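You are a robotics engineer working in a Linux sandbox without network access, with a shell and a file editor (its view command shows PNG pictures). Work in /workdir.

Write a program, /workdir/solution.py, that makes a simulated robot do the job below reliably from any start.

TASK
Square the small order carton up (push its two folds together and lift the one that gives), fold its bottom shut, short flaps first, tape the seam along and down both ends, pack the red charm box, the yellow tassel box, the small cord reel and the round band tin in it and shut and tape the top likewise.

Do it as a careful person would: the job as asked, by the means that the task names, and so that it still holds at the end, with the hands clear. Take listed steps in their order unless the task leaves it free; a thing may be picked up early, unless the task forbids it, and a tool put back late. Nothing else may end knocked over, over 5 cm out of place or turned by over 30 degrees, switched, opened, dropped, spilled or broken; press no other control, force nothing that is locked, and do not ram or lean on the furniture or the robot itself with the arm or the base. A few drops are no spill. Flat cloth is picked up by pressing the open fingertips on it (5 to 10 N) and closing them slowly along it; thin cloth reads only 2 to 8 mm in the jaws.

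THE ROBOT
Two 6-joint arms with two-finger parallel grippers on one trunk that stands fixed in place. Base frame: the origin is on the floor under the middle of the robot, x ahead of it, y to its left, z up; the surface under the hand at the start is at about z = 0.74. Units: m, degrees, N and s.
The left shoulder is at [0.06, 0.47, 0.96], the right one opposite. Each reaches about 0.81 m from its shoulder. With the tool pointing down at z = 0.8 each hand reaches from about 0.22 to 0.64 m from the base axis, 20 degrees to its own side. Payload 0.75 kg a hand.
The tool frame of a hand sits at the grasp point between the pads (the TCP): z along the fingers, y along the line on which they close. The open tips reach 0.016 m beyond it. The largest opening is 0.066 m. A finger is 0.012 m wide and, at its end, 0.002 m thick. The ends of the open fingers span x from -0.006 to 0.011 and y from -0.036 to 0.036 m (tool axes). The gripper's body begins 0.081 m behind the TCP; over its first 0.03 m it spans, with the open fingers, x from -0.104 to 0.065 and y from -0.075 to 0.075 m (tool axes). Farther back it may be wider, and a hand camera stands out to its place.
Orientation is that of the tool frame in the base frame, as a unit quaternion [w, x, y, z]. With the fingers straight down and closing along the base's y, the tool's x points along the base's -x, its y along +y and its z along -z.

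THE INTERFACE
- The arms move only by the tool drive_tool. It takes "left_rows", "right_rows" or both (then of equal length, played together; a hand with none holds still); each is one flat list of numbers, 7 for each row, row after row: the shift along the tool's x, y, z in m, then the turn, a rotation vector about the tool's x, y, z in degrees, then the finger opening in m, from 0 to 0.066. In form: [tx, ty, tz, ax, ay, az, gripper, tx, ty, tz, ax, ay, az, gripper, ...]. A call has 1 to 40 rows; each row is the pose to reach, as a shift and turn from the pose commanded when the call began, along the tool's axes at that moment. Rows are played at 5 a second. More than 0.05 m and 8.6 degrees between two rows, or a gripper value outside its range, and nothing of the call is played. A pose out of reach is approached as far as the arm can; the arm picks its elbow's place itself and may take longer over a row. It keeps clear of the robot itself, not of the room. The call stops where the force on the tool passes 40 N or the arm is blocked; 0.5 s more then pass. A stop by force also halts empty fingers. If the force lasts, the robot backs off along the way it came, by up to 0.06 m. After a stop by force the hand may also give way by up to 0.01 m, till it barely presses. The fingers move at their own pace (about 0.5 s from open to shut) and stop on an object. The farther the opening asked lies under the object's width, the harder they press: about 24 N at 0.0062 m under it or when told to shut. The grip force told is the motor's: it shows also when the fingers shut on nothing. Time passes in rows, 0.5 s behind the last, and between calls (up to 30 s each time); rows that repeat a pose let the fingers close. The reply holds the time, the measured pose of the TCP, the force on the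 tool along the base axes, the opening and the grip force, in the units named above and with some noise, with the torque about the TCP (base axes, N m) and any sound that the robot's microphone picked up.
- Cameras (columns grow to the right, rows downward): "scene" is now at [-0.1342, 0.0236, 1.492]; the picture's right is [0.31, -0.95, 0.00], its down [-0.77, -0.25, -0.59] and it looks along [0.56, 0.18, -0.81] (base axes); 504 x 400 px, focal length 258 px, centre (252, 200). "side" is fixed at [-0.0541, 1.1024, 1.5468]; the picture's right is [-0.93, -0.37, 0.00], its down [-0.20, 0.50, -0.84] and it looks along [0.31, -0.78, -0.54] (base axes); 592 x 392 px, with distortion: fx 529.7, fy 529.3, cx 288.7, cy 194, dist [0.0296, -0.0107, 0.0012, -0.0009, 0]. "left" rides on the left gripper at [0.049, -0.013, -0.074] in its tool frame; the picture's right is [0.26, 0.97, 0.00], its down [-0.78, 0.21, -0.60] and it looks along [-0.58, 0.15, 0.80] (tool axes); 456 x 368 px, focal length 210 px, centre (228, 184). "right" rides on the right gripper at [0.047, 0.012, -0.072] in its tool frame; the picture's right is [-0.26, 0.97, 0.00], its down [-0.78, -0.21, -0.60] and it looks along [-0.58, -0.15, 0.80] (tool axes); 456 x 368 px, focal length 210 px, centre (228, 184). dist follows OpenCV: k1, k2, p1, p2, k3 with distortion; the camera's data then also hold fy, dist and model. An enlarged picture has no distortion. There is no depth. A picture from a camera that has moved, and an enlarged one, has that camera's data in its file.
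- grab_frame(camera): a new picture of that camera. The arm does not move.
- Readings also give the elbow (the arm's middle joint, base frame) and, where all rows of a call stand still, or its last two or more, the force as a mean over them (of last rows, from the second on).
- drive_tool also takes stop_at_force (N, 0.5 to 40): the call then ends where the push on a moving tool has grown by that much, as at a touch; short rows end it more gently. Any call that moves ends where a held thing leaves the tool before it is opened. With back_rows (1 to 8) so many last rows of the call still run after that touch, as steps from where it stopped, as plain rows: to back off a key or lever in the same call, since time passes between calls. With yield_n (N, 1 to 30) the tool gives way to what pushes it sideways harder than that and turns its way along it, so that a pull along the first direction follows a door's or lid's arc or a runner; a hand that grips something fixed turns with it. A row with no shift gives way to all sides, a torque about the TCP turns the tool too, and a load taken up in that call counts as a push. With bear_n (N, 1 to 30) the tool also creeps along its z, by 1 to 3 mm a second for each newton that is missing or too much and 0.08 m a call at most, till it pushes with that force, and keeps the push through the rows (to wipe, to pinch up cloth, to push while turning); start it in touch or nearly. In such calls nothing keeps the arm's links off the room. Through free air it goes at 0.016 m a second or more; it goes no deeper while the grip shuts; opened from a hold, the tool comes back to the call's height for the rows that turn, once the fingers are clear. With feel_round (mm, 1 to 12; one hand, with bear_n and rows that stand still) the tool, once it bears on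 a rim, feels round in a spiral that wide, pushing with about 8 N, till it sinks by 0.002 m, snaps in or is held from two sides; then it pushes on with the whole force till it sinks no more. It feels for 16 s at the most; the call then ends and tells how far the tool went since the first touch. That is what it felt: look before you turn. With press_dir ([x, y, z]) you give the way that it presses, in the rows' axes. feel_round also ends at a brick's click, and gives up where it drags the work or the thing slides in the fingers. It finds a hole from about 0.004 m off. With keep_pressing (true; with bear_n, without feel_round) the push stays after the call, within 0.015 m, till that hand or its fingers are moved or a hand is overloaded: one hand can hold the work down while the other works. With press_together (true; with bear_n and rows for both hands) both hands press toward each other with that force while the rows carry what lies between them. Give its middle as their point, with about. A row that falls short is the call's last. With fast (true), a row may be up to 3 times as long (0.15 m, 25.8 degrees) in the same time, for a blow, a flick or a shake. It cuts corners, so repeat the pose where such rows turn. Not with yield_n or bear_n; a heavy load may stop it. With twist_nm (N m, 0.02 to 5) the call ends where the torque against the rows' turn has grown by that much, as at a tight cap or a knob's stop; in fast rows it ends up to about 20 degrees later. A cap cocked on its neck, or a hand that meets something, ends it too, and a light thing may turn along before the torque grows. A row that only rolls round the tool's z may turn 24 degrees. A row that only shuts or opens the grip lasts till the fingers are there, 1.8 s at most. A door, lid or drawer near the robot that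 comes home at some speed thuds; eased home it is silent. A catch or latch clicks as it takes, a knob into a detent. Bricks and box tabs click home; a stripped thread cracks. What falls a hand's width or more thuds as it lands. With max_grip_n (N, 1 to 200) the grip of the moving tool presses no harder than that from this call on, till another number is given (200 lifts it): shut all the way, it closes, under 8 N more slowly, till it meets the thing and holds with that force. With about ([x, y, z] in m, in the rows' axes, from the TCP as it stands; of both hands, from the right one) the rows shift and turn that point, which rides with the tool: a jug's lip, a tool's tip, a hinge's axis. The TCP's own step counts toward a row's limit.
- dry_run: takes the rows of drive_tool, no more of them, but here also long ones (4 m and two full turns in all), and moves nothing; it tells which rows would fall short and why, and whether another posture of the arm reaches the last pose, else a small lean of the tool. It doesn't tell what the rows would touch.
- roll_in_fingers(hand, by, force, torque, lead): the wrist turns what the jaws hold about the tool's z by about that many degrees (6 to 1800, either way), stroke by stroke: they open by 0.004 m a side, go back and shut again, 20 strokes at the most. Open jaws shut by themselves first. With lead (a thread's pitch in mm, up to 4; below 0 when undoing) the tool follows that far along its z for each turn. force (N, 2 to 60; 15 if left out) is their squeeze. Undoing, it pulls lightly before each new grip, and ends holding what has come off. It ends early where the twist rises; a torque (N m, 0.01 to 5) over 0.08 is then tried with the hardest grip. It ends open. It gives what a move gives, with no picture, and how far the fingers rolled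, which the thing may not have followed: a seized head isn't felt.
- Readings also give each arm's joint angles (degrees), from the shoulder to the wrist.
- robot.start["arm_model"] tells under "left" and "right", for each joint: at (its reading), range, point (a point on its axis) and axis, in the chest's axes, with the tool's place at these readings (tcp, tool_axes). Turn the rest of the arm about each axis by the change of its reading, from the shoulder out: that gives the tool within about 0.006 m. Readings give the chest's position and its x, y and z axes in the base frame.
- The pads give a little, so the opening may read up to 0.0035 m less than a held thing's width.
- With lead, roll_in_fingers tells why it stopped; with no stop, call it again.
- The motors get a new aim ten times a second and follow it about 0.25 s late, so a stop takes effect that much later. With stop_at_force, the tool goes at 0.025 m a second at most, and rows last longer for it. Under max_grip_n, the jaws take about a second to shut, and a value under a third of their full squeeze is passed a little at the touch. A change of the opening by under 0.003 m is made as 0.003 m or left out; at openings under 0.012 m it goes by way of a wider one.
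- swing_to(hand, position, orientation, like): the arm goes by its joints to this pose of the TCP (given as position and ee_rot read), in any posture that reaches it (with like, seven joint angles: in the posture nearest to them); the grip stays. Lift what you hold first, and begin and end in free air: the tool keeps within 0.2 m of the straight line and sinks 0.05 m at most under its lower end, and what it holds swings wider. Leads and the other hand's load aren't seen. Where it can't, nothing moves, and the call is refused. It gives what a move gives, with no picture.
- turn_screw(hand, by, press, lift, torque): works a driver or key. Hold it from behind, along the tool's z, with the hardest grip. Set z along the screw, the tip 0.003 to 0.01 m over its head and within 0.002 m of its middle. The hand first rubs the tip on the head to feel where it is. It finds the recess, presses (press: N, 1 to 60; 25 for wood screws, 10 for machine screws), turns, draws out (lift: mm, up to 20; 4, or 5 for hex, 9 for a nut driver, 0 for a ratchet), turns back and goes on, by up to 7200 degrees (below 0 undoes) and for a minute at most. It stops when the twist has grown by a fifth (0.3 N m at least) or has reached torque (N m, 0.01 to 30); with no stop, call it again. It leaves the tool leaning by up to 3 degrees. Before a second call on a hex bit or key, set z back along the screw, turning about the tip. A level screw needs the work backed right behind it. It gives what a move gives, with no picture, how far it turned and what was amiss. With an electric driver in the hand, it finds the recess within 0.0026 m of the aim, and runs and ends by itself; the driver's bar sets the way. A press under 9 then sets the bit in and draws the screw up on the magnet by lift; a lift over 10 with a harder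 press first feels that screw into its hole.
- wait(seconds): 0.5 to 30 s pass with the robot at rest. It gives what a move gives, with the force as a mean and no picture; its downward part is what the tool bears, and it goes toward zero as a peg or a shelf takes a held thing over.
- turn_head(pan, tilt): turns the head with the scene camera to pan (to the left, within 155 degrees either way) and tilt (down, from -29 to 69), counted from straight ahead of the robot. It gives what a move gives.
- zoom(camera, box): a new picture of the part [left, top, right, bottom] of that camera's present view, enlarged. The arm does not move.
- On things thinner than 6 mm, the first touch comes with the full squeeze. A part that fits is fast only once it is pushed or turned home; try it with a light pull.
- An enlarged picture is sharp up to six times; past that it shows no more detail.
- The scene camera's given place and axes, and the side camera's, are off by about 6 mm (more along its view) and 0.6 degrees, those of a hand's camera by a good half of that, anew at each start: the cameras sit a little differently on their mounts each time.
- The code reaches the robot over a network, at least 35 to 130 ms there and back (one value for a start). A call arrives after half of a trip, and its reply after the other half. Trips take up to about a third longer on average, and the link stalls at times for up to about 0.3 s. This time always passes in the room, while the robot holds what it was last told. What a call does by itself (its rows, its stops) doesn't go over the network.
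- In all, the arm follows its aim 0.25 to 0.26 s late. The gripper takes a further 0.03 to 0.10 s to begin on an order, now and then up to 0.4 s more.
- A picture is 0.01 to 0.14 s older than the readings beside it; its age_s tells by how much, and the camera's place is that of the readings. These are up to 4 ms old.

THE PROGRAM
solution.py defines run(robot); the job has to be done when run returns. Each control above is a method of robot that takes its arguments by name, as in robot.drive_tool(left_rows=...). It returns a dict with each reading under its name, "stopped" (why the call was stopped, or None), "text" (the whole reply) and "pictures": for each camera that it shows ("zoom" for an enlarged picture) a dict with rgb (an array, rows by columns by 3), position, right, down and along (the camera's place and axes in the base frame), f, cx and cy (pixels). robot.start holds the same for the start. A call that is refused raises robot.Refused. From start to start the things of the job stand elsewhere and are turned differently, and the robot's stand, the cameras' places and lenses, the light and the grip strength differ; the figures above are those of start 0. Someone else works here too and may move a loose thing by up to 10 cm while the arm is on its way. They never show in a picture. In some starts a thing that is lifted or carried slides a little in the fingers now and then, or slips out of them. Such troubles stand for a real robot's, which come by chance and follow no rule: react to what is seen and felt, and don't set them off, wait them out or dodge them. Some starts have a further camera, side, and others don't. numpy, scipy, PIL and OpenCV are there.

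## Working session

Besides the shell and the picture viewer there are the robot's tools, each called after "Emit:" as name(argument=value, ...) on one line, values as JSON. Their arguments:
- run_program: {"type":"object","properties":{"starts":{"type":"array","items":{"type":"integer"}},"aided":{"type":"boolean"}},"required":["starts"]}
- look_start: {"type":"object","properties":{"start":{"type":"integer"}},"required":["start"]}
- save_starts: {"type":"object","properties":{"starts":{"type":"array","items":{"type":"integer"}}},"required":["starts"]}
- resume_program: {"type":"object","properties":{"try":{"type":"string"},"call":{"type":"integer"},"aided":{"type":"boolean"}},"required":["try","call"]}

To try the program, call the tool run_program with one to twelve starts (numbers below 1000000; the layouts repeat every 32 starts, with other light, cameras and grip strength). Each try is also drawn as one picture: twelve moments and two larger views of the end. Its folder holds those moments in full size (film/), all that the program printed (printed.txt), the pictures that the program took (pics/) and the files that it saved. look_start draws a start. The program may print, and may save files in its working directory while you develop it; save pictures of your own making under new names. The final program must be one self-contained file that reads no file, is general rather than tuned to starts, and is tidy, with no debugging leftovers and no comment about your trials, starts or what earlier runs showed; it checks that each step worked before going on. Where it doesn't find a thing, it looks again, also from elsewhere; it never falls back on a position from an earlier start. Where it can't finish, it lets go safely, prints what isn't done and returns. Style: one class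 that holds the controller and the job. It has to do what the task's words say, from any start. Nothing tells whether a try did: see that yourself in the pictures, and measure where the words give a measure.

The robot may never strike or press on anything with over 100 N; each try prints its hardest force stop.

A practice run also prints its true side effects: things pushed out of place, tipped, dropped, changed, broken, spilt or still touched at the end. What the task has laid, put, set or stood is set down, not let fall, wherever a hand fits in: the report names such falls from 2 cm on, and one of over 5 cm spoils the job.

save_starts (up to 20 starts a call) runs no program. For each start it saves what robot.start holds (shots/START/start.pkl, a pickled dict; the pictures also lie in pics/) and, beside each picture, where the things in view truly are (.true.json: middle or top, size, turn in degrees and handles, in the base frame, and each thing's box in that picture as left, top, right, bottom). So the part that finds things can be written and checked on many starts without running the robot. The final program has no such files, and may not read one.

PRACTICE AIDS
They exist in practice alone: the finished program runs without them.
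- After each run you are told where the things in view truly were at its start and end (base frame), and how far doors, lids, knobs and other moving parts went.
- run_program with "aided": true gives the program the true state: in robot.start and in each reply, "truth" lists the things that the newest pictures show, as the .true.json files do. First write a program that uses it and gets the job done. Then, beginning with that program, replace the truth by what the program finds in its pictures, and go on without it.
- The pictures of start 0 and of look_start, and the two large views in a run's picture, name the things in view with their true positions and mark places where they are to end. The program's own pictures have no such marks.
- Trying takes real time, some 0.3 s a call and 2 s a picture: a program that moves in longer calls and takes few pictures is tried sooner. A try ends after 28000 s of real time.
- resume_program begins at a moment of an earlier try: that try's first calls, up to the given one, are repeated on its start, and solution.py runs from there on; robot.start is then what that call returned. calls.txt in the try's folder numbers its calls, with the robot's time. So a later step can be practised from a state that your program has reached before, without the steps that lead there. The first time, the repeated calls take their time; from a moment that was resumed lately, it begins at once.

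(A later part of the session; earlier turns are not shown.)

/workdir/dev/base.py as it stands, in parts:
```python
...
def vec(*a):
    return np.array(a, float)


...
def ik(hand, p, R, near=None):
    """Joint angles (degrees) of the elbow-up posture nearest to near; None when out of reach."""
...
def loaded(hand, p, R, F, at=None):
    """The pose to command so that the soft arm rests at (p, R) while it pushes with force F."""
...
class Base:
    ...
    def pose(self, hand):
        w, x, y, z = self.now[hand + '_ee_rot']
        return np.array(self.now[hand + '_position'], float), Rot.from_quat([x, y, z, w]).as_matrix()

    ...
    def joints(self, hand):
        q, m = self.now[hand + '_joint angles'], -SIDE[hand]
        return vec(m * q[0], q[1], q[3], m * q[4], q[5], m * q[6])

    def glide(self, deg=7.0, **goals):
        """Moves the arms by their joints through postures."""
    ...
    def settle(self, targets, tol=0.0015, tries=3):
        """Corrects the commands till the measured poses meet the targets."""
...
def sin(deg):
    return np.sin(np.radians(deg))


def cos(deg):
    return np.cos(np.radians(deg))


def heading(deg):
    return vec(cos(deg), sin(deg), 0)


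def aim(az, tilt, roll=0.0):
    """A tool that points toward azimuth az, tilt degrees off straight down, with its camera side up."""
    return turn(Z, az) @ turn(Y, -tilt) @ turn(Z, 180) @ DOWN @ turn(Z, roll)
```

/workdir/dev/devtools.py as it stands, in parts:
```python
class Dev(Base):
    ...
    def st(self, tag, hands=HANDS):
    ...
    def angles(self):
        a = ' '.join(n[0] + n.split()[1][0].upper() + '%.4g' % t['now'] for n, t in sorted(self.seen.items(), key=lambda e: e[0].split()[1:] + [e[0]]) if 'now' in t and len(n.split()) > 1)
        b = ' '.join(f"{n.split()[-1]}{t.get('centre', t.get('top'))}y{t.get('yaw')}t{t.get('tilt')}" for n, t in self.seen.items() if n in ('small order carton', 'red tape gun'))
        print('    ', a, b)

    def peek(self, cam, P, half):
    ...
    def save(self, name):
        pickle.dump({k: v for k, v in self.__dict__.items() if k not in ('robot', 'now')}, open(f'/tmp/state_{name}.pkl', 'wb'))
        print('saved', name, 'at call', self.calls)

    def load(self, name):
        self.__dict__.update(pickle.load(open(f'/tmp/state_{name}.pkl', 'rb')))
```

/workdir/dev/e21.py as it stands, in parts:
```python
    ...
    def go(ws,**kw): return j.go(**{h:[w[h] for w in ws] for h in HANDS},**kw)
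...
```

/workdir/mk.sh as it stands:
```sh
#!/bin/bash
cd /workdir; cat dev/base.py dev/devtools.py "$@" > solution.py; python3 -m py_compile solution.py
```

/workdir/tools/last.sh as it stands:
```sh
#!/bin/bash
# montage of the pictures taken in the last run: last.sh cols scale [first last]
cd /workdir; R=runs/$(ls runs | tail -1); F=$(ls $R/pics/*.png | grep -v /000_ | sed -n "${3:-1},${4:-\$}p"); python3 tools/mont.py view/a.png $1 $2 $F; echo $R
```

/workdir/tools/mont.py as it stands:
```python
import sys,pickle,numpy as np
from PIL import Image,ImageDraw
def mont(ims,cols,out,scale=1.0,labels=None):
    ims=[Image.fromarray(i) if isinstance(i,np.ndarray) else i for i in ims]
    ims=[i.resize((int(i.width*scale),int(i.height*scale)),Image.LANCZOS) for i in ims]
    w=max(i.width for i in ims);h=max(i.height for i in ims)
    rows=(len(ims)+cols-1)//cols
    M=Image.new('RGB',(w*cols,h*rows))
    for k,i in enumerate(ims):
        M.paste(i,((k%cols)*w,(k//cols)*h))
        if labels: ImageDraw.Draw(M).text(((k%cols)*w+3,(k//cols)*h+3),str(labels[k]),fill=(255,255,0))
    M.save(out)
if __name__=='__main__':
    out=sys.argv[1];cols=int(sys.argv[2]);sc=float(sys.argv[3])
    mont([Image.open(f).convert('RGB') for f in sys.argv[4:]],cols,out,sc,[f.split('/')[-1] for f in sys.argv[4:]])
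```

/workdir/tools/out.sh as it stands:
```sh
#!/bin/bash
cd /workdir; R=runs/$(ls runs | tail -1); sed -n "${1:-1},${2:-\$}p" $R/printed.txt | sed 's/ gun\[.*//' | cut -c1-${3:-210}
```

```bash
cd /workdir; tools/out.sh 1 22; tools/last.sh 4 0.75 4
```

```text
[1|160s] pre: L [0.517,0.099,0.895] e[-3,0,-3] r[0,1,-1] F[0,-1,0] g0.0 R [0.273,-0.1,0.902] e[-1,3,5] r[1,-1,0] F[1,0,1] g0.0
[2|165s] turned: L [0.396,0.075,0.882] e[-3,3,-15] r[1,2,-1] F[3,-1,-3] g0.0 R [0.42,-0.212,0.9] e[-1,0,3] r[0,-1,0] F[-2,0,0] g0.0
     bB0 fB-1.2 lB88.3 rB87 bT0.3 rT-0 bW92.3 lW87.7 rW87.7 carton[0.324, -0.118, 0.876]y-37.0t90
[ 0.376057   -0.04891803  0.9265    ] 143.0
[-29.39885551  16.03627114  98.62749728 -67.67778546  51.48999933
  97.56277539] [-26.3  31.8 100.3 -78.2  59.2 -57. ]
[8|175s] pre: L [0.405,0.075,0.985] e[-2,1,-16] r[1,1,-1] F[3,-2,0] g0.0 R [0.28,-0.125,0.924] e[3,-1,-2] r[0,0,0] F[2,2,-1] g0.0
[9|179s] a: L [0.374,0.023,0.948] e[17,15,8] r[-1,-1,2] F[0,7,11] g0.0 R [0.284,-0.112,0.926] e[-4,-2,0] r[0,-1,1] F[-4,-6,1] g0.0
     bB90.3 fB-0.9 lB90.1 rB90 bT0.1 fT2 lT-0 bW92.3 lW87.7 rW87.7 carton[0.324, -0.119, 0.876]y-38.0t90
[11|182s] pre: L [0.404,0.075,0.924] e[-3,2,-3] r[0,0,-1] F[0,0,1] g0.0 R [0.275,-0.126,0.994] e[-3,-2,-6] r[0,0,0] F[1,1,-1] g0.0
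     bB47.2 fB-0.9 lB88.3 rB87.7 bT-0.2 fT2.4 lT-0 bW90.8 lW89.2 rW89.2 carton[0.322, -0.121, 0.876]y-39.0t90
[13|186s] b: L [0.39,0.06,0.917] e[-7,1,-10] r[1,1,-1] F[-1,1,-1] g0.0 R [0.337,-0.071,0.942] e[-4,1,8] r[1,-1,0] F[-4,-3,5] g0.0
     bB46 fB90.1 lB89.8 rB89.8 bT10.8 fT1.2 lT-0.6 bW87.9 lW92.1 rW92.1 carton[0.342, -0.16, 0.877]y-31.0t90
second finger dz 0.5622353070639557
[15|189s] pre: L [0.352,0.041,1.001] e[-5,3,-19] r[1,2,-1] F[0,0,-1] g65.6 R [0.338,-0.07,0.942] e[-3,1,8] r[1,-1,0] F[-4,-3,4] g0.0
     bB46 fB90.2 lB89.9 rB89.9 bT10.8 fT1.2 lT-0.6 bW87.9 lW92.1 rW92.1 carton[0.342, -0.16, 0.877]y-31.0t91
[17|192s] both: L [0.311,0.013,0.951] e[-3,-6,23] r[-3,-2,-2] F[-5,5,24] g64.8 R [0.338,-0.07,0.942] e[-3,1,7] r[1,-1,0] F[-4,-2,4] g0.0
     bB79.5 fB90.3 lB90 rB90 bT10.7 fT1.3 lT-0.6 bW87.9 lW92.1 rW92.1 carton[0.342, -0.16, 0.876]y-31.0t90
[19|193s] right off: L [0.31,0.012,0.945] e[-4,-6,17] r[-2,-2,-2] F[1,-2,16] g65.6 R [0.322,-0.094,0.992] e[0,1,-2] r[0,0,0] F[2,2,1] g0.0
     bB90.3 fB52.4 lB90 rB90 bT10.7 fT1.3 lT-0.6 bW87.9 lW92.1 rW92.1 carton[0.342, -0.16, 0.876]y-31.0t90
saved held at call 20
[  20.11248906   -1.50523827  123.9782716    -9.42995012   36.59088497
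runs/036_start0
```

View /workdir/view/a.png

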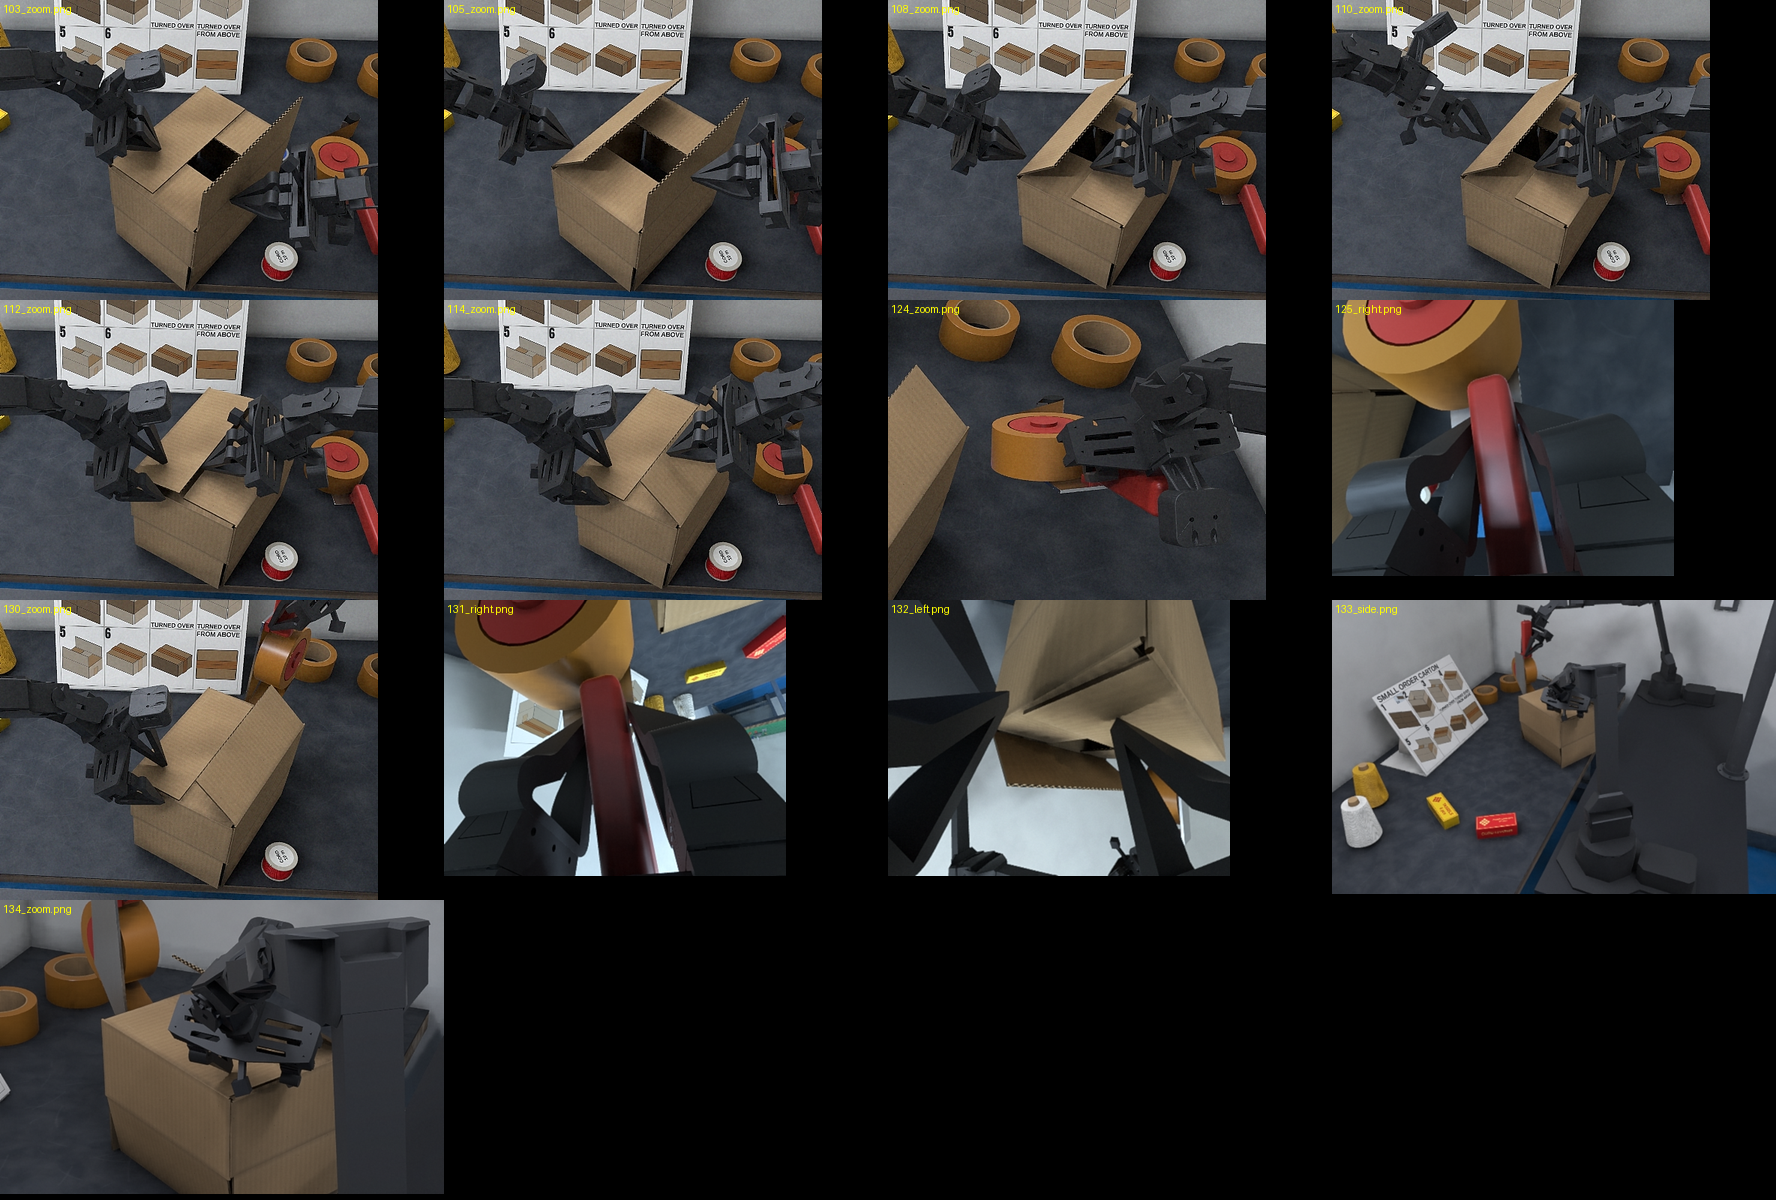

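```bash
cd /workdir; tail -1 runs/036_start0/calls.txt; cat > dev/e22.py <<'E'

def gunR(t, lean):
    u=-(Z*cos(lean)+t*sin(lean)); w=np.cross(Z,t); return np.column_stack([u,np.cross(w,u),w])
def run(robot):
    j = Dev(robot); j.load('gun')
    def look():
        j.peek('scene',[.4,-.07,.92],.25); j.angles()
    def where():
        T=j.T['small order carton']; yaw=T['yaw']+180
        return vec(*T['centre'][:2],.9265)+heading(yaw-90)*.0865,heading(yaw),heading(yaw-90),yaw
    cc,u,n,yaw=where()
    def gun(r,a): G=gunR(u,a); return (r+G@j.GRIP,G@j.RG)
    j.go(right=gun(cc-u*.17-Z*.055,0))
    p=j.cmd['left'][0]
    j.go(step=.015,left=[(p+Z*.05+n*.01,None),(p+Z*.11+n*.01,None)]); look()
    cc,u,n,yaw=where()
    def tent(phi,F=0,dz=0):
        R=aim(yaw+180,32,180); t=cc+u*.05+Z*(.0035+.064*cos(phi)+.002+dz)
        return (*loaded('left',t-.016*R[:,2],R,-Z*F,t),min(.066,2*(.0865-.064*sin(phi))))
    q=ik('left',*tent(50,dz=.06)[:2],vec(-65,15,90,30,40,-50)); print(q,j.joints('left'))
    j.glide(left=[q]); j.settle({'left':tent(50,dz=.03)[:2]}); j.st('over'); look()
    j.go(step=.008,hold=1,left=[tent(p,F) for p,F in ((50,0),(60,3),(75,6),(90,10),(90,14))]); j.st('tent'); look()
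    cc,u,n,yaw=where(); j.where=where()
    j.settle({'right':gun(cc-u*.15-Z*.055,0)}); j.st('ready',['right']); j.peek('side',cc-u*.12,.1); j.angles()
    j.save('tape')
    c=j.cmd['right'][0]
    for d in (.012,.024,.036):
        j.go(step=.006,hold=1,right=(c+u*d,None)); j.st('in',['right'])
    look()
    c=j.cmd['right'][0]
    for d in (.03,.06):
        j.go(step=.006,hold=1,right=(c+Z*d,None)); j.st('up',['right'])
    look()
    c=j.cmd['right'][0]
    j.go(step=.006,hold=1,right=[(c+Z*.015+u*.005,None),(c+Z*.005+u*.02,None),(c-Z*.005+u*.04,None)]); j.st('over',['right']); look()
    j.go(step=.006,hold=1,right=[(c-Z*.01+u*.08,None)]); j.st('along',['right']); look(); j.peek('side',cc-u*.08,.12)
    j.save('tape2')
E
./mk.sh dev/e22.py
```

```text
106 220.9 s zoom
```

Emit:
resume_program(try="036_start0", call=106, aided=true)

```text
start 0: the program ran to its end; ended at 249 s after 25 calls; force stops 0; side effects: order carton back bottom is still touched; order carton front bottom is still touched; order gun is still touched; picture: runs/037_start0/film.png
truly, at the start (base frame, m): small order carton middle [0.432, 0.135, 0.742], turned -90.0 degrees; red charm box middle [0.384, 0.394, 0.758], turned -149.0 degrees; small order carton inside top [0.387, 0.135, 0.828], turned -90.0 degrees; yellow tassel box middle [0.562, 0.394, 0.756], turned 148.0 degrees; small cord reel middle [0.285, -0.196, 0.759], turned 19.0 degrees; round band tin middle [0.524, -0.213, 0.755], turned 101.0 degrees; small order carton left bottom flap middle [0.342, 0.17, 0.749], turned to 0.0 degrees (shut 90.0, open 0.0); small order carton left wall middle [0.432, 0.17, 0.749], turned to 2.0 degrees (shut 90.0, open 0.0); small order carton front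 bottom flap middle [0.338, 0.135, 0.742], turned to 0.0 degrees (shut 90.0, open 0.0); small order carton back bottom flap middle [0.338, -0.035, 0.752], turned to 0.0 degrees (shut 90.0, open 0.0); small order carton left top flap middle [0.522, 0.17, 0.749], turned to 0.0 degrees (shut 90.0, open 0.0); small order carton back wall middle [0.432, -0.035, 0.752], turned to 178.0 degrees (shut 90.0, open 0.0); small order carton front top flap middle [0.526, 0.135, 0.742], turned to 0.0 degrees (shut 90.0, open 0.0); small order carton back top flap middle [0.526, -0.035, 0.752], turned to 0.0 degrees (shut 90.0, open 0.0)
truly, at the end (base frame, m): small order carton middle [0.356, -0.167, 0.876], turned -22.0 degrees; red charm box middle [0.384, 0.394, 0.758], turned -149.0 degrees; small order carton inside top [0.389, -0.087, 0.921], turned -22.0 degrees; yellow tassel box middle [0.562, 0.394, 0.756], turned 148.0 degrees; small cord reel middle [0.285, -0.196, 0.759], turned 19.0 degrees; small order carton left bottom flap middle [0.317, -0.058, 0.923], turned to 90.3 degrees (shut 90.0, open 0.0); red tape gun middle [0.476, -0.123, 1.083], turned -28.0 degrees; small order carton front bottom flap middle [0.372, -0.127, 0.927], turned to 90.3 degrees (shut 90.0, open 0.0); small order carton back bottom flap middle [0.408, -0.047, 0.927], turned to 90.3 degrees (shut 90.0, open 0.0); small order carton left wall middle [0.278, -0.041, 0.876], turned to 88.9 degrees (shut 90.0, open 0.0); small order carton back wall middle [0.425, -0.007, 0.876], turned to 91.1 degrees (shut 90.0, open 0.0); small order carton right bottom flap middle [0.463, -0.116, 0.923], turned to 90.1 degrees (shut 90.0, open 0.0); small order carton left top flap middle [0.277, -0.04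, 0.787], turned to -0.6 degrees (shut 90.0, open 0.0); small order carton front top flap middle [0.356, -0.166, 0.783], turned to 1.2 degrees (shut 90.0, open 0.0); small order carton right wall middle [0.503, -0.133, 0.876], turned to 88.9 degrees (shut 90.0, open 0.0); small order carton back top flap middle [0.424, -0.009, 0.783], turned to 1.9 degrees (shut 90.0, open 0.0)
truly, parts that move: small order carton left bottom flap turns from 90 (shut) to 0 (open) degrees: 0 at the start, 0 to 90.3 on the way, 90.3 at the end; small order carton left wall turns from 90 (shut) to 0 (open) degrees: 2 at the start, 2 to 92.1 on the way, 88.9 at the end; small order carton front bottom flap turns from 90 (shut) to 0 (open) degrees: 0 at the start, -1.2 to 90.3 on the way, 90.3 at the end; small order carton back bottom flap turns from 90 (shut) to 0 (open) degrees: 0 at the start, 0 to 90.3 on the way, 90.3 at the end; small order carton left top flap turns from 90 (shut) to 0 (open) degrees: 0 at the start, -0.6 to 0 on the way, -0.6 at the end; small order carton back wall turns from 90 (shut) to 0 (open) degrees: 178 at the start, 87.9 to 178 on the way, 91.1 at the end; small order carton front top flap turns from 90 (shut) to 0 (open) degrees: 0 at the start, 0 to 2.4 on the way, 1.2 at the end; small order carton back top flap turns from 90 (shut) to 0 (open) degrees: 0 at the start, -0.2 to 11.2 on the way, 1.9 at the end
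     bB53.3 fB52 lB88.2 rB88.3 bT1.3 lT-0.6 bW91.1 lW88.9 rW88.9 carton[0.356, -0.168, 0.876]y-22.0t90 gun[0.575, -0.204, 1.007]y-139.0t89
[-70.4788249   38.02232816  41.02576962  23.80531687  79.41071235
 -48.40102196] [-50.7  11.6  91.  -31.4  52.   52.2]
[45|230s] over: L [0.336,-0.065,1.016] e[-6,1,-3] r[0,0,-1] F[0,-1,1] g65.6 R [0.564,-0.188,1.053] e[-2,-4,-5] r[0,1,0] F[-2,0,-4] g21.8
     bB53.3 fB52 lB88.2 rB88.3 fT1.5 lT-0.6 bW91.1 lW88.9 rW88.9 carton[0.356, -0.168, 0.876]y-22.0t90 gun[0.575, -0.204, 1.007]y-139.0t89
[47|234s] tent: L [0.33,-0.063,0.943] e[3,0,15] r[-1,-2,-1] F[2,-2,12] g44.4 R [0.564,-0.188,1.053] e[-2,-4,-5] r[0,1,0] F[-2,-1,-5] g21.8
     bB90.3 fB90 lB90 rB90 fT1.4 lT-0.6 bW91.1 lW88.9 rW88.9 carton[0.356, -0.167, 0.876]y-22.0t90 gun[0.575, -0.204, 1.007]y-139.0t89
[50|236s] ready: R [0.563,-0.148,1.058] e[-4,-2,-4] r[0,1,0] F[-4,-1,-6] g21.8
     bB90.3 fB90 lB90 rB90 fT1.4 lT-0.6 bW91.1 lW88.9 rW88.9 carton[0.356, -0.167, 0.876]y-22.0t90 gun[0.576, -0.162, 1.012]y-96.0t89
saved tape at call 51
[52|237s] in: R [0.557,-0.144,1.043] e[2,-2,-19] r[-1,2,0] F[5,2,-3] g21.8
[53|238s] in: R [0.55,-0.145,1.043] e[5,-8,-19] r[-1,1,0] F[6,2,-5] g21.8
[54|240s] in: R [0.543,-0.146,1.045] e[10,-13,-17] r[-1,0,0] F[8,2,-3] g21.8
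     bB90.3 fB90.1 lB90 rB90 fT1.4 lT-0.6 bW91.1 lW88.9 rW88.9 carton[0.356, -0.167, 0.876]y-22.0t90 gun[0.557, -0.161, 1.0]y-65.0t88
[56|242s] up: R [0.541,-0.146,1.074] e[8,-13,-18] r[-2,0,0] F[2,-1,-6] g21.8
[57|244s] up: R [0.537,-0.145,1.12] e[4,-12,-2] r[-1,-1,0] F[-2,-1,-5] g21.8
     bB90.3 fB90.1 lB90 rB90 fT1.4 lT-0.6 bW91.1 lW88.9 rW88.9 carton[0.356, -0.167, 0.876]y-22.0t90 gun[0.552, -0.159, 1.075]y-33.0t89
   TEXT 59 heard: rip
[59|247s] over: R [0.499,-0.124,1.128] e[3,-7,11] r[2,-1,-1] F[4,0,11] g21.8 heard: rip
     bB90.3 fB90.3 lB90.1 rB90 fT1.2 lT-0.6 bW91.1 lW88.9 rW88.9 carton[0.356, -0.167, 0.876]y-22.0t90 gun[0.512, -0.138, 1.083]y-32.0t90
   TEXT 61 heard: rip
[61|249s] along: R [0.463,-0.109,1.128] e[4,-7,16] r[2,-1,-1] F[4,0,12] g21.8 heard: rip
     bB90.3 fB90.3 lB90.3 rB90.1 fT1.2 lT-0.6 bW91.1 lW88.9 rW88.9 carton[0.356, -0.167, 0.876]y-22.0t90 gun[0.476, -0.123, 1.083]y-28.0t90
saved tape2 at call 63
```

```bash
cd /workdir; tools/out.sh; N=$(ls runs/$(ls runs|tail -1)/pics/*.png | grep -v /000_ | wc -l); tools/last.sh 3 0.95 $((N-8))
```

```text
     bB53.3 fB52 lB88.2 rB88.3 bT1.3 lT-0.6 bW91.1 lW88.9 rW88.9 carton[0.356, -0.168, 0.876]y-22.0t90
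[-70.4788249   38.02232816  41.02576962  23.80531687  79.41071235
 -48.40102196] [-50.7  11.6  91.  -31.4  52.   52.2]
[45|230s] over: L [0.336,-0.065,1.016] e[-6,1,-3] r[0,0,-1] F[0,-1,1] g65.6 R [0.564,-0.188,1.053] e[-2,-4,-5] r[0,1,0] F[-2,0,-4] g21.8
     bB53.3 fB52 lB88.2 rB88.3 fT1.5 lT-0.6 bW91.1 lW88.9 rW88.9 carton[0.356, -0.168, 0.876]y-22.0t90
[47|234s] tent: L [0.33,-0.063,0.943] e[3,0,15] r[-1,-2,-1] F[2,-2,12] g44.4 R [0.564,-0.188,1.053] e[-2,-4,-5] r[0,1,0] F[-2,-1,-5] g21.8
     bB90.3 fB90 lB90 rB90 fT1.4 lT-0.6 bW91.1 lW88.9 rW88.9 carton[0.356, -0.167, 0.876]y-22.0t90
[50|236s] ready: R [0.563,-0.148,1.058] e[-4,-2,-4] r[0,1,0] F[-4,-1,-6] g21.8
     bB90.3 fB90 lB90 rB90 fT1.4 lT-0.6 bW91.1 lW88.9 rW88.9 carton[0.356, -0.167, 0.876]y-22.0t90
saved tape at call 51
[52|237s] in: R [0.557,-0.144,1.043] e[2,-2,-19] r[-1,2,0] F[5,2,-3] g21.8
[53|238s] in: R [0.55,-0.145,1.043] e[5,-8,-19] r[-1,1,0] F[6,2,-5] g21.8
[54|240s] in: R [0.543,-0.146,1.045] e[10,-13,-17] r[-1,0,0] F[8,2,-3] g21.8
     bB90.3 fB90.1 lB90 rB90 fT1.4 lT-0.6 bW91.1 lW88.9 rW88.9 carton[0.356, -0.167, 0.876]y-22.0t90
[56|242s] up: R [0.541,-0.146,1.074] e[8,-13,-18] r[-2,0,0] F[2,-1,-6] g21.8
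[57|244s] up: R [0.537,-0.145,1.12] e[4,-12,-2] r[-1,-1,0] F[-2,-1,-5] g21.8
     bB90.3 fB90.1 lB90 rB90 fT1.4 lT-0.6 bW91.1 lW88.9 rW88.9 carton[0.356, -0.167, 0.876]y-22.0t90
   TEXT 59 heard: rip
[59|247s] over: R [0.499,-0.124,1.128] e[3,-7,11] r[2,-1,-1] F[4,0,11] g21.8 heard: rip
     bB90.3 fB90.3 lB90.1 rB90 fT1.2 lT-0.6 bW91.1 lW88.9 rW88.9 carton[0.356, -0.167, 0.876]y-22.0t90
   TEXT 61 heard: rip
[61|249s] along: R [0.463,-0.109,1.128] e[4,-7,16] r[2,-1,-1] F[4,0,12] g21.8 heard: rip
     bB90.3 fB90.3 lB90.3 rB90.1 fT1.2 lT-0.6 bW91.1 lW88.9 rW88.9 carton[0.356, -0.167, 0.876]y-22.0t90
saved tape2 at call 63
runs/037_start0
```

View /workdir/view/a.png

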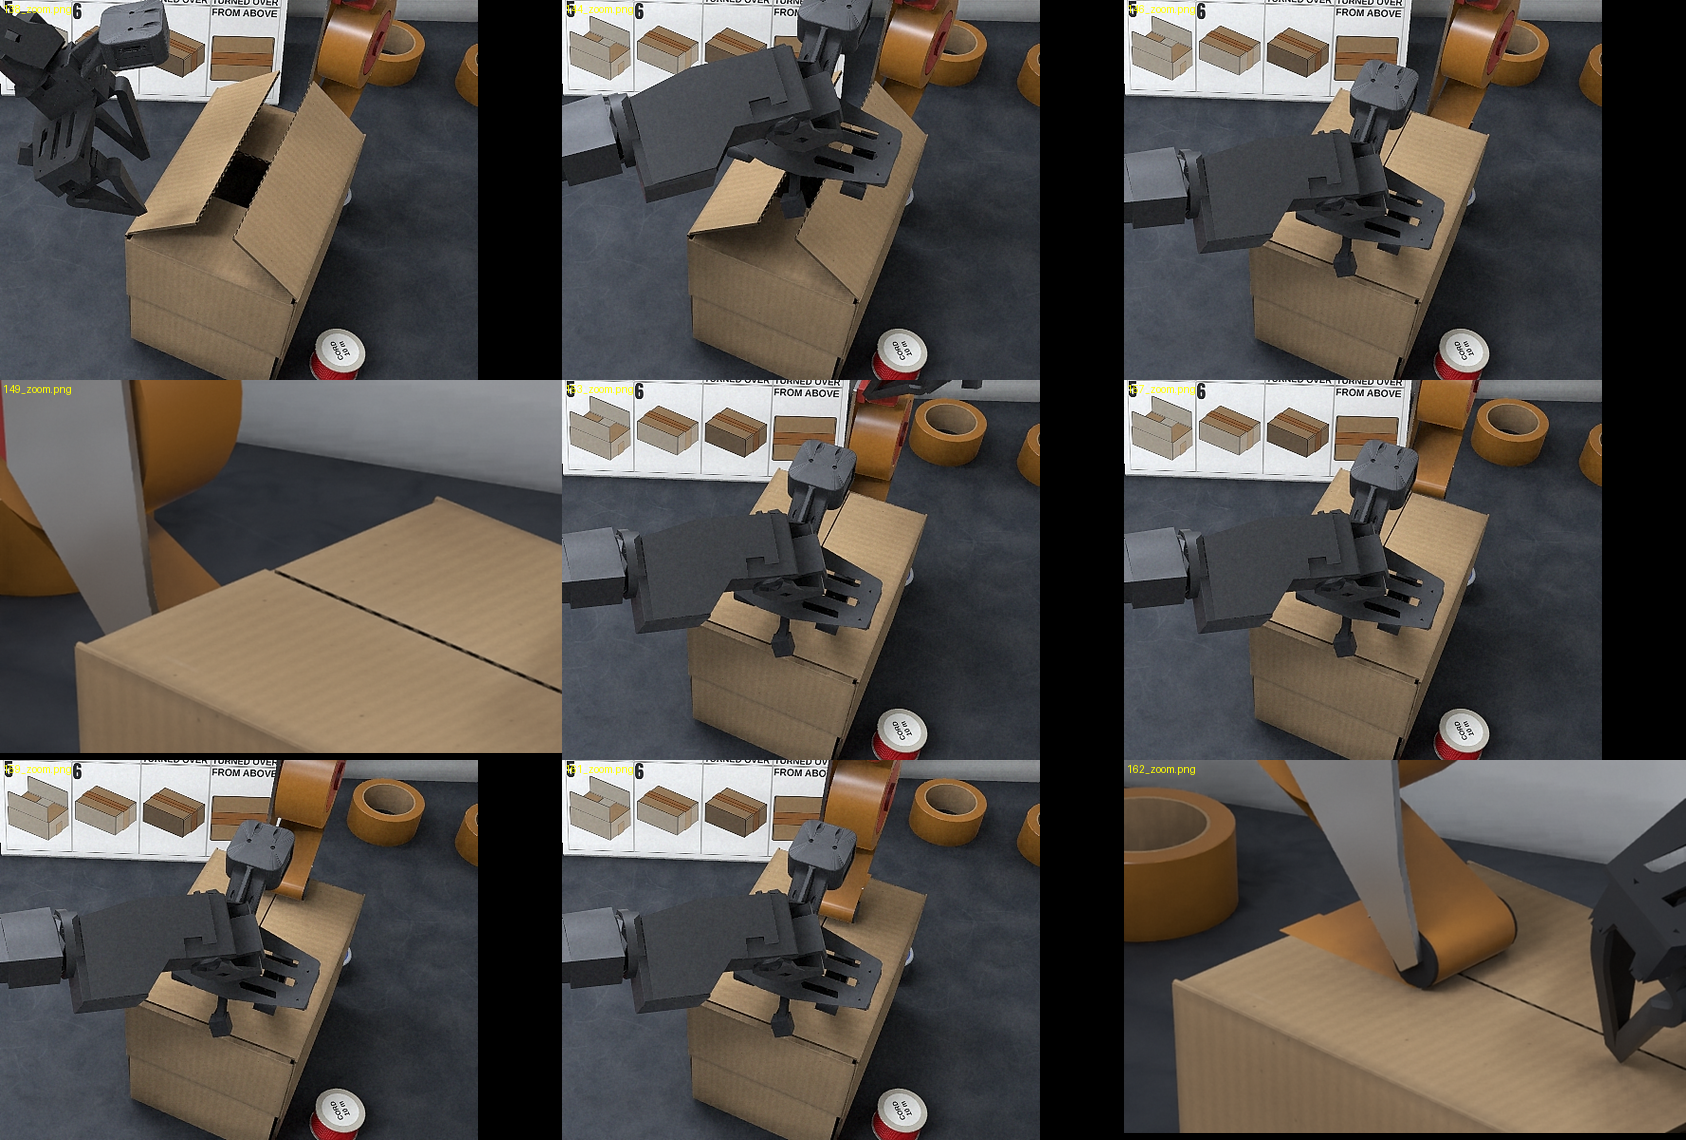

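```bash
cd /workdir
sed -n '117,121p' runs/037_start0/calls.txt; cat > dev/e23.py <<'E'

def gunR(t, lean):
    u=-(Z*cos(lean)+t*sin(lean)); w=np.cross(Z,t); return np.column_stack([u,np.cross(w,u),w])
def run(robot):
    j = Dev(robot); j.load('tape')
    cc,u,n,yaw=j.where
    def look():
        j.peek('scene',[.4,-.07,.92],.25); j.angles()
    def gun(r,a,F=np.zeros(3)): G=gunR(u,a); return loaded('right',r+G@j.GRIP,G@j.RG,F,r)
    def rep(tag):
        j.st(tag,['right']); p,R=j.pose('right'); G=R@j.RG.T; r=p-G@j.GRIP-cc
        print('      roller u%.3f n%.3f z%.3f lean %.1f'%(r@u,r@n,r[2],np.degrees(np.arcsin(-G[:,0]@u))),'M',j.now['right_moment'],'Lf',j.now['left_force'])
    cc=cc-n*.008
    j.go(right=gun(cc-u*.145-Z*.06,-10)); rep('pre')
    z=-.06
    for F in (5,8,11,14):
        j.go(step=.006,hold=1,right=[gun(cc-u*.134+Z*z,-10,u*F),gun(cc-u*.134+Z*(z+.02),-10,u*F)]); rep(F); z+=.012
        if 'rip' in j.now['text']: break
    j.peek('side',cc-u*.12,.12); j.angles()
    way=[gun(cc-u*.134+Z*.005,-10,u*F)]+[gun(cc-u*.122+Z*.007+.012*(Z*sin(a)-u*cos(a)),-10+a/9,u*F*cos(a)-Z*6*sin(a)) for a in (30,60,90)]
    j.go(step=.006,hold=1,right=way); rep('edge')
    for k,F in enumerate((4,2,8)):
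        j.go(step=.006,hold=1,right=[gun(cc+u*(-.122+.033*(k+.2))+Z*.019,0,-Z*F),gun(cc+u*(-.122+.033*(k+1))+Z*.019,0,-Z*F)]); rep(F)
    j.peek('side',cc-u*.08,.12); j.angles()
    p=j.cmd['left'][0]
    j.go(left=[(p+Z*.03,None),(p+Z*.04+n*.12,None)]); look()
    j.save('mid')
E
./mk.sh dev/e23.py
```

```text
117 235.1 s drive_tool
118 235.9 s drive_tool
119 236.0 s zoom
120 237.3 s drive_tool
121 238.5 s drive_tool
```

Emit:
resume_program(try="037_start0", call=119, aided=true)

```text
start 0: the program ran to its end; ended at 254 s after 10 calls; force stops 0; side effects: order carton back bottom is still touched; order gun is still touched; order carton front bottom is still touched; picture: runs/038_start0/film.png
truly, at the start (base frame, m): small order carton middle [0.432, 0.135, 0.742], turned -90.0 degrees; red charm box middle [0.384, 0.394, 0.758], turned -149.0 degrees; small order carton inside top [0.387, 0.135, 0.828], turned -90.0 degrees; yellow tassel box middle [0.562, 0.394, 0.756], turned 148.0 degrees; small cord reel middle [0.285, -0.196, 0.759], turned 19.0 degrees; round band tin middle [0.524, -0.213, 0.755], turned 101.0 degrees; small order carton left bottom flap middle [0.342, 0.17, 0.749], turned to 0.0 degrees (shut 90.0, open 0.0); small order carton left wall middle [0.432, 0.17, 0.749], turned to 2.0 degrees (shut 90.0, open 0.0); small order carton front bottom flap middle [0.338, 0.135, 0.742], turned to 0.0 degrees (shut 90.0, open 0.0); small order carton back bottom flap middle [0.338, -0.035, 0.752], turned to 0.0 degrees (shut 90.0, open 0.0); small order carton left top flap middle [0.522, 0.17, 0.749], turned to 0.0 degrees (shut 90.0, open 0.0); small order carton back wall middle [0.432, -0.035, 0.752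], turned to 178.0 degrees (shut 90.0, open 0.0); small order carton front top flap middle [0.526, 0.135, 0.742], turned to 0.0 degrees (shut 90.0, open 0.0); small order carton back top flap middle [0.526, -0.035, 0.752], turned to 0.0 degrees (shut 90.0, open 0.0)
truly, at the end (base frame, m): small order carton middle [0.28, -0.101, 0.915], turned -53.0 degrees; red charm box middle [0.384, 0.394, 0.758], turned -149.0 degrees; small order carton inside top [0.355, -0.043, 0.936], turned -53.0 degrees; yellow tassel box middle [0.562, 0.394, 0.756], turned 148.0 degrees; small cord reel middle [0.285, -0.196, 0.759], turned 19.0 degrees; small order carton left bottom flap middle [0.309, 0.016, 0.938], turned to 89.7 degrees (shut 90.0, open 0.0); small order carton back bottom flap middle [0.408, -0.011, 0.956], turned to 48.0 degrees (shut 90.0, open 0.0); red tape gun middle [0.463, -0.149, 1.068], turned -89.0 degrees; small order carton left wall middle [0.275, 0.044, 0.892], turned to 87.7 degrees (shut 90.0, open 0.0); small order carton back wall middle [0.417, -0.005, 0.871], turned to 92.3 degrees (shut 90.0, open 0.0); small order carton front bottom flap middle [0.324, -0.067, 0.97], turned to 66.5 degrees (shut 90.0, open 0.0); small order carton right bottom flap middle [0.407, -0.107, 0.938], turned to 89.4 degrees (shut 90.0, open 0.0); small order carton left top flap middle [0.257, 0.03, 0.805], turned to 0.1 degrees (shut 90.0, open 0.0); small order carton back top flap middle [0.396, -0.022, 0.781], turned to 5.4 degrees (shut 90.0, open 0.0); small order carton front top flap middle [0.262, -0.116, 0.824], turned to 0.4 degrees (shut 90.0, open 0.0); small order carton right top flap middle [0.404, -0.164, 0.806], turned to 0.8 degrees (shut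 90.0, open 0.0)
truly, parts that move: small order carton left bottom flap turns from 90 (shut) to 0 (open) degrees: 0 at the start, 0 to 90 on the way, 89.7 at the end; small order carton left wall turns from 90 (shut) to 0 (open) degrees: 2 at the start, 2 to 92.1 on the way, 87.7 at the end; small order carton front bottom flap turns from 90 (shut) to 0 (open) degrees: 0 at the start, 0 to 90.1 on the way, 66.5 at the end; small order carton back bottom flap turns from 90 (shut) to 0 (open) degrees: 0 at the start, 0 to 90.3 on the way, 48 at the end; small order carton left top flap turns from 90 (shut) to 0 (open) degrees: 0 at the start, -0.6 to 0.1 on the way, 0.1 at the end; small order carton back wall turns from 90 (shut) to 0 (open) degrees: 178 at the start, 87.9 to 178 on the way, 92.3 at the end; small order carton front top flap turns from 90 (shut) to 0 (open) degrees: 0 at the start, 0 to 7.2 on the way, 0.4 at the end; small order carton back top flap turns from 90 (shut) to 0 (open) degrees: 0 at the start, -4.2 to 11.2 on the way, 5.4 at the end
[52|237s] pre: R [0.585,-0.173,1.04] e[0,-7,-4] r[0,0,0] F[-5,-2,-6] g21.8
      roller u-0.147 n-0.007 z-0.064 lean -10.1 M [0.05, -0.03, -0.01] Lf [2.3, -1.1, 13.6]
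[53|240s] 5: R [0.571,-0.16,1.054] e[12,-18,-13] r[-1,-1,0] F[1,-2,-6] g22.4
      roller u-0.125 n-0.001 z-0.048 lean -11.6 M [-0.13, -0.66, -0.03] Lf [0.6, -1.0, 14.7]
     bB90.3 fB90.1 lB90 rB90 bT1.7 fT1.4 lT-0.6 bW91.1 lW88.9 rW88.9 carton[0.356, -0.167, 0.876]y-22.0t90 gun[0.577, -0.171, 1.005]y163.0t90
[55|245s] edge: R [0.542,-0.154,1.106] e[6,-5,-18] r[-1,2,0] F[5,2,-3] g22.0
      roller u-0.130 n-0.014 z-0.006 lean -0.7 M [0.06, 0.0, -0.01] Lf [2.4, -2.8, 13.8]
[56|247s] 4: R [0.52,-0.153,1.112] e[15,-17,-16] r[-2,-1,0] F[9,0,-3] g22.8
      roller u-0.116 n-0.019 z-0.002 lean 1.5 M [-0.23, -0.53, 0.07] Lf [1.3, -0.5, 14.3]
[57|249s] 2: R [0.496,-0.147,1.115] e[23,-24,-14] r[-2,-2,0] F[11,0,-3] g25.0
      roller u-0.098 n-0.020 z0.001 lean 3.3 M [-0.3, -1.13, 0.13] Lf [0.3, -0.2, 16.2]
[58|251s] 8: R [0.472,-0.14,1.114] e[28,-28,-9] r[-3,-5,2] F[13,0,-2] g26.6
      roller u-0.084 n-0.028 z-0.002 lean 6.5 M [-0.24, -1.53, 0.24] Lf [-2.4, 0.6, 16.2]
     bB90.3 fB89.6 lB90 rB90 bT-4.2 fT7.2 lT-0.6 bW91.1 lW88.9 rW88.9 carton[0.346, -0.173, 0.881]y-22.0t90 gun[0.499, -0.161, 1.074]y-42.0t77
     bB48 fB66.5 lB89.7 rB89.4 bT5.4 fT0.4 lT0.1 bW92.3 lW87.7 rW87.7 carton[0.28, -0.101, 0.915]y-53.0t105 gun[0.463, -0.149, 1.068]y-89.0t69
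saved mid at call 61
```

```bash
cd /workdir; cat > tools/tail.sh <<'E'
#!/bin/bash
# montage of the last n pictures of the last run: tail.sh n cols scale
cd /workdir; R=runs/$(ls runs | tail -1); python3 tools/mont.py view/a.png $2 $3 $(ls $R/pics/*.png | grep -v /000_ | sort -t/ -k4 -n | tail -$1); echo $R
E
chmod +x tools/tail.sh; tools/tail.sh 3 3 1.1
```

```text
runs/038_start0
```

View /workdir/view/a.png

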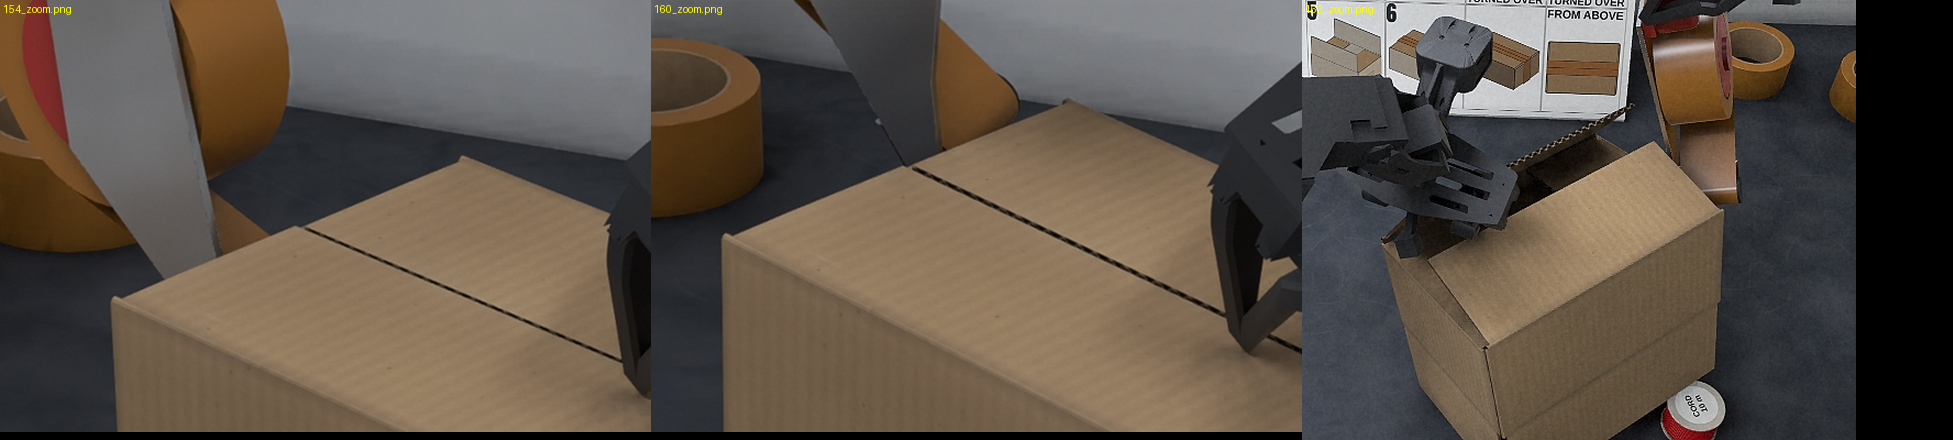

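```bash
cd /workdir; cat > dev/e23.py <<'E'

def gunR(t, lean):
    u=-(Z*cos(lean)+t*sin(lean)); w=np.cross(Z,t); return np.column_stack([u,np.cross(w,u),w])
def run(robot):
    j = Dev(robot); j.load('tape')
    cc,u,n,yaw=j.where
    def look():
        j.peek('scene',[.4,-.07,.92],.25); j.angles()
    def gun(r,a,F=np.zeros(3)): G=gunR(u,a); return loaded('right',r+G@j.GRIP,G@j.RG,F,r)
    def rep(tag):
        j.st(tag,['right']); p,R=j.pose('right'); G=R@j.RG.T; r=p-G@j.GRIP-cc
        print('      roller u%.3f n%.3f z%.3f lean %.1f'%(r@u,r@n,r[2],np.degrees(np.arcsin(-G[:,0]@u))),'M',j.now['right_moment'],'Lf',j.now['left_force'])
    cc=cc-n*.008
    j.go(right=gun(cc-u*.145-Z*.075,-10)); rep('pre')
    z=-.065
    for F in (5,8,11,14):
        j.go(step=.01,hold=1,right=[gun(cc-u*.134+Z*z,-10,u*F),gun(cc-u*.134+Z*(z+.025),-10,u*F)]); rep(F); z+=.018
        if 'heard: rip' in j.now['text']: break
    j.peek('side',cc-u*.12,.12); j.angles()
    F=min(F,6)
    way=[gun(cc-u*.134+Z*.025,-10,u*F)]+[gun(cc-u*.122+Z*.027+.012*(Z*sin(a)-u*cos(a)),-10+a/9,u*F*cos(a)-Z*6*sin(a)) for a in (30,60,90)]+[gun(cc-u*.11+Z*.039,0)]
    j.go(step=.006,hold=1,right=way); rep('edge')
    for k,F in enumerate((0,4,10)):
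        j.go(step=.006,hold=1,right=[gun(cc+u*(-.11+.03*(k+.2))+Z*.019,0,-Z*F),gun(cc+u*(-.11+.03*(k+1))+Z*.019,0,-Z*F)]); rep(F)
    j.peek('side',cc-u*.08,.12); j.angles()
    p=j.cmd['left'][0]
    j.go(left=[(p+Z*.03,None),(p+Z*.04+n*.12,None)]); look()
    j.save('mid')
E
./mk.sh dev/e23.py
```

```text
(no output)
```

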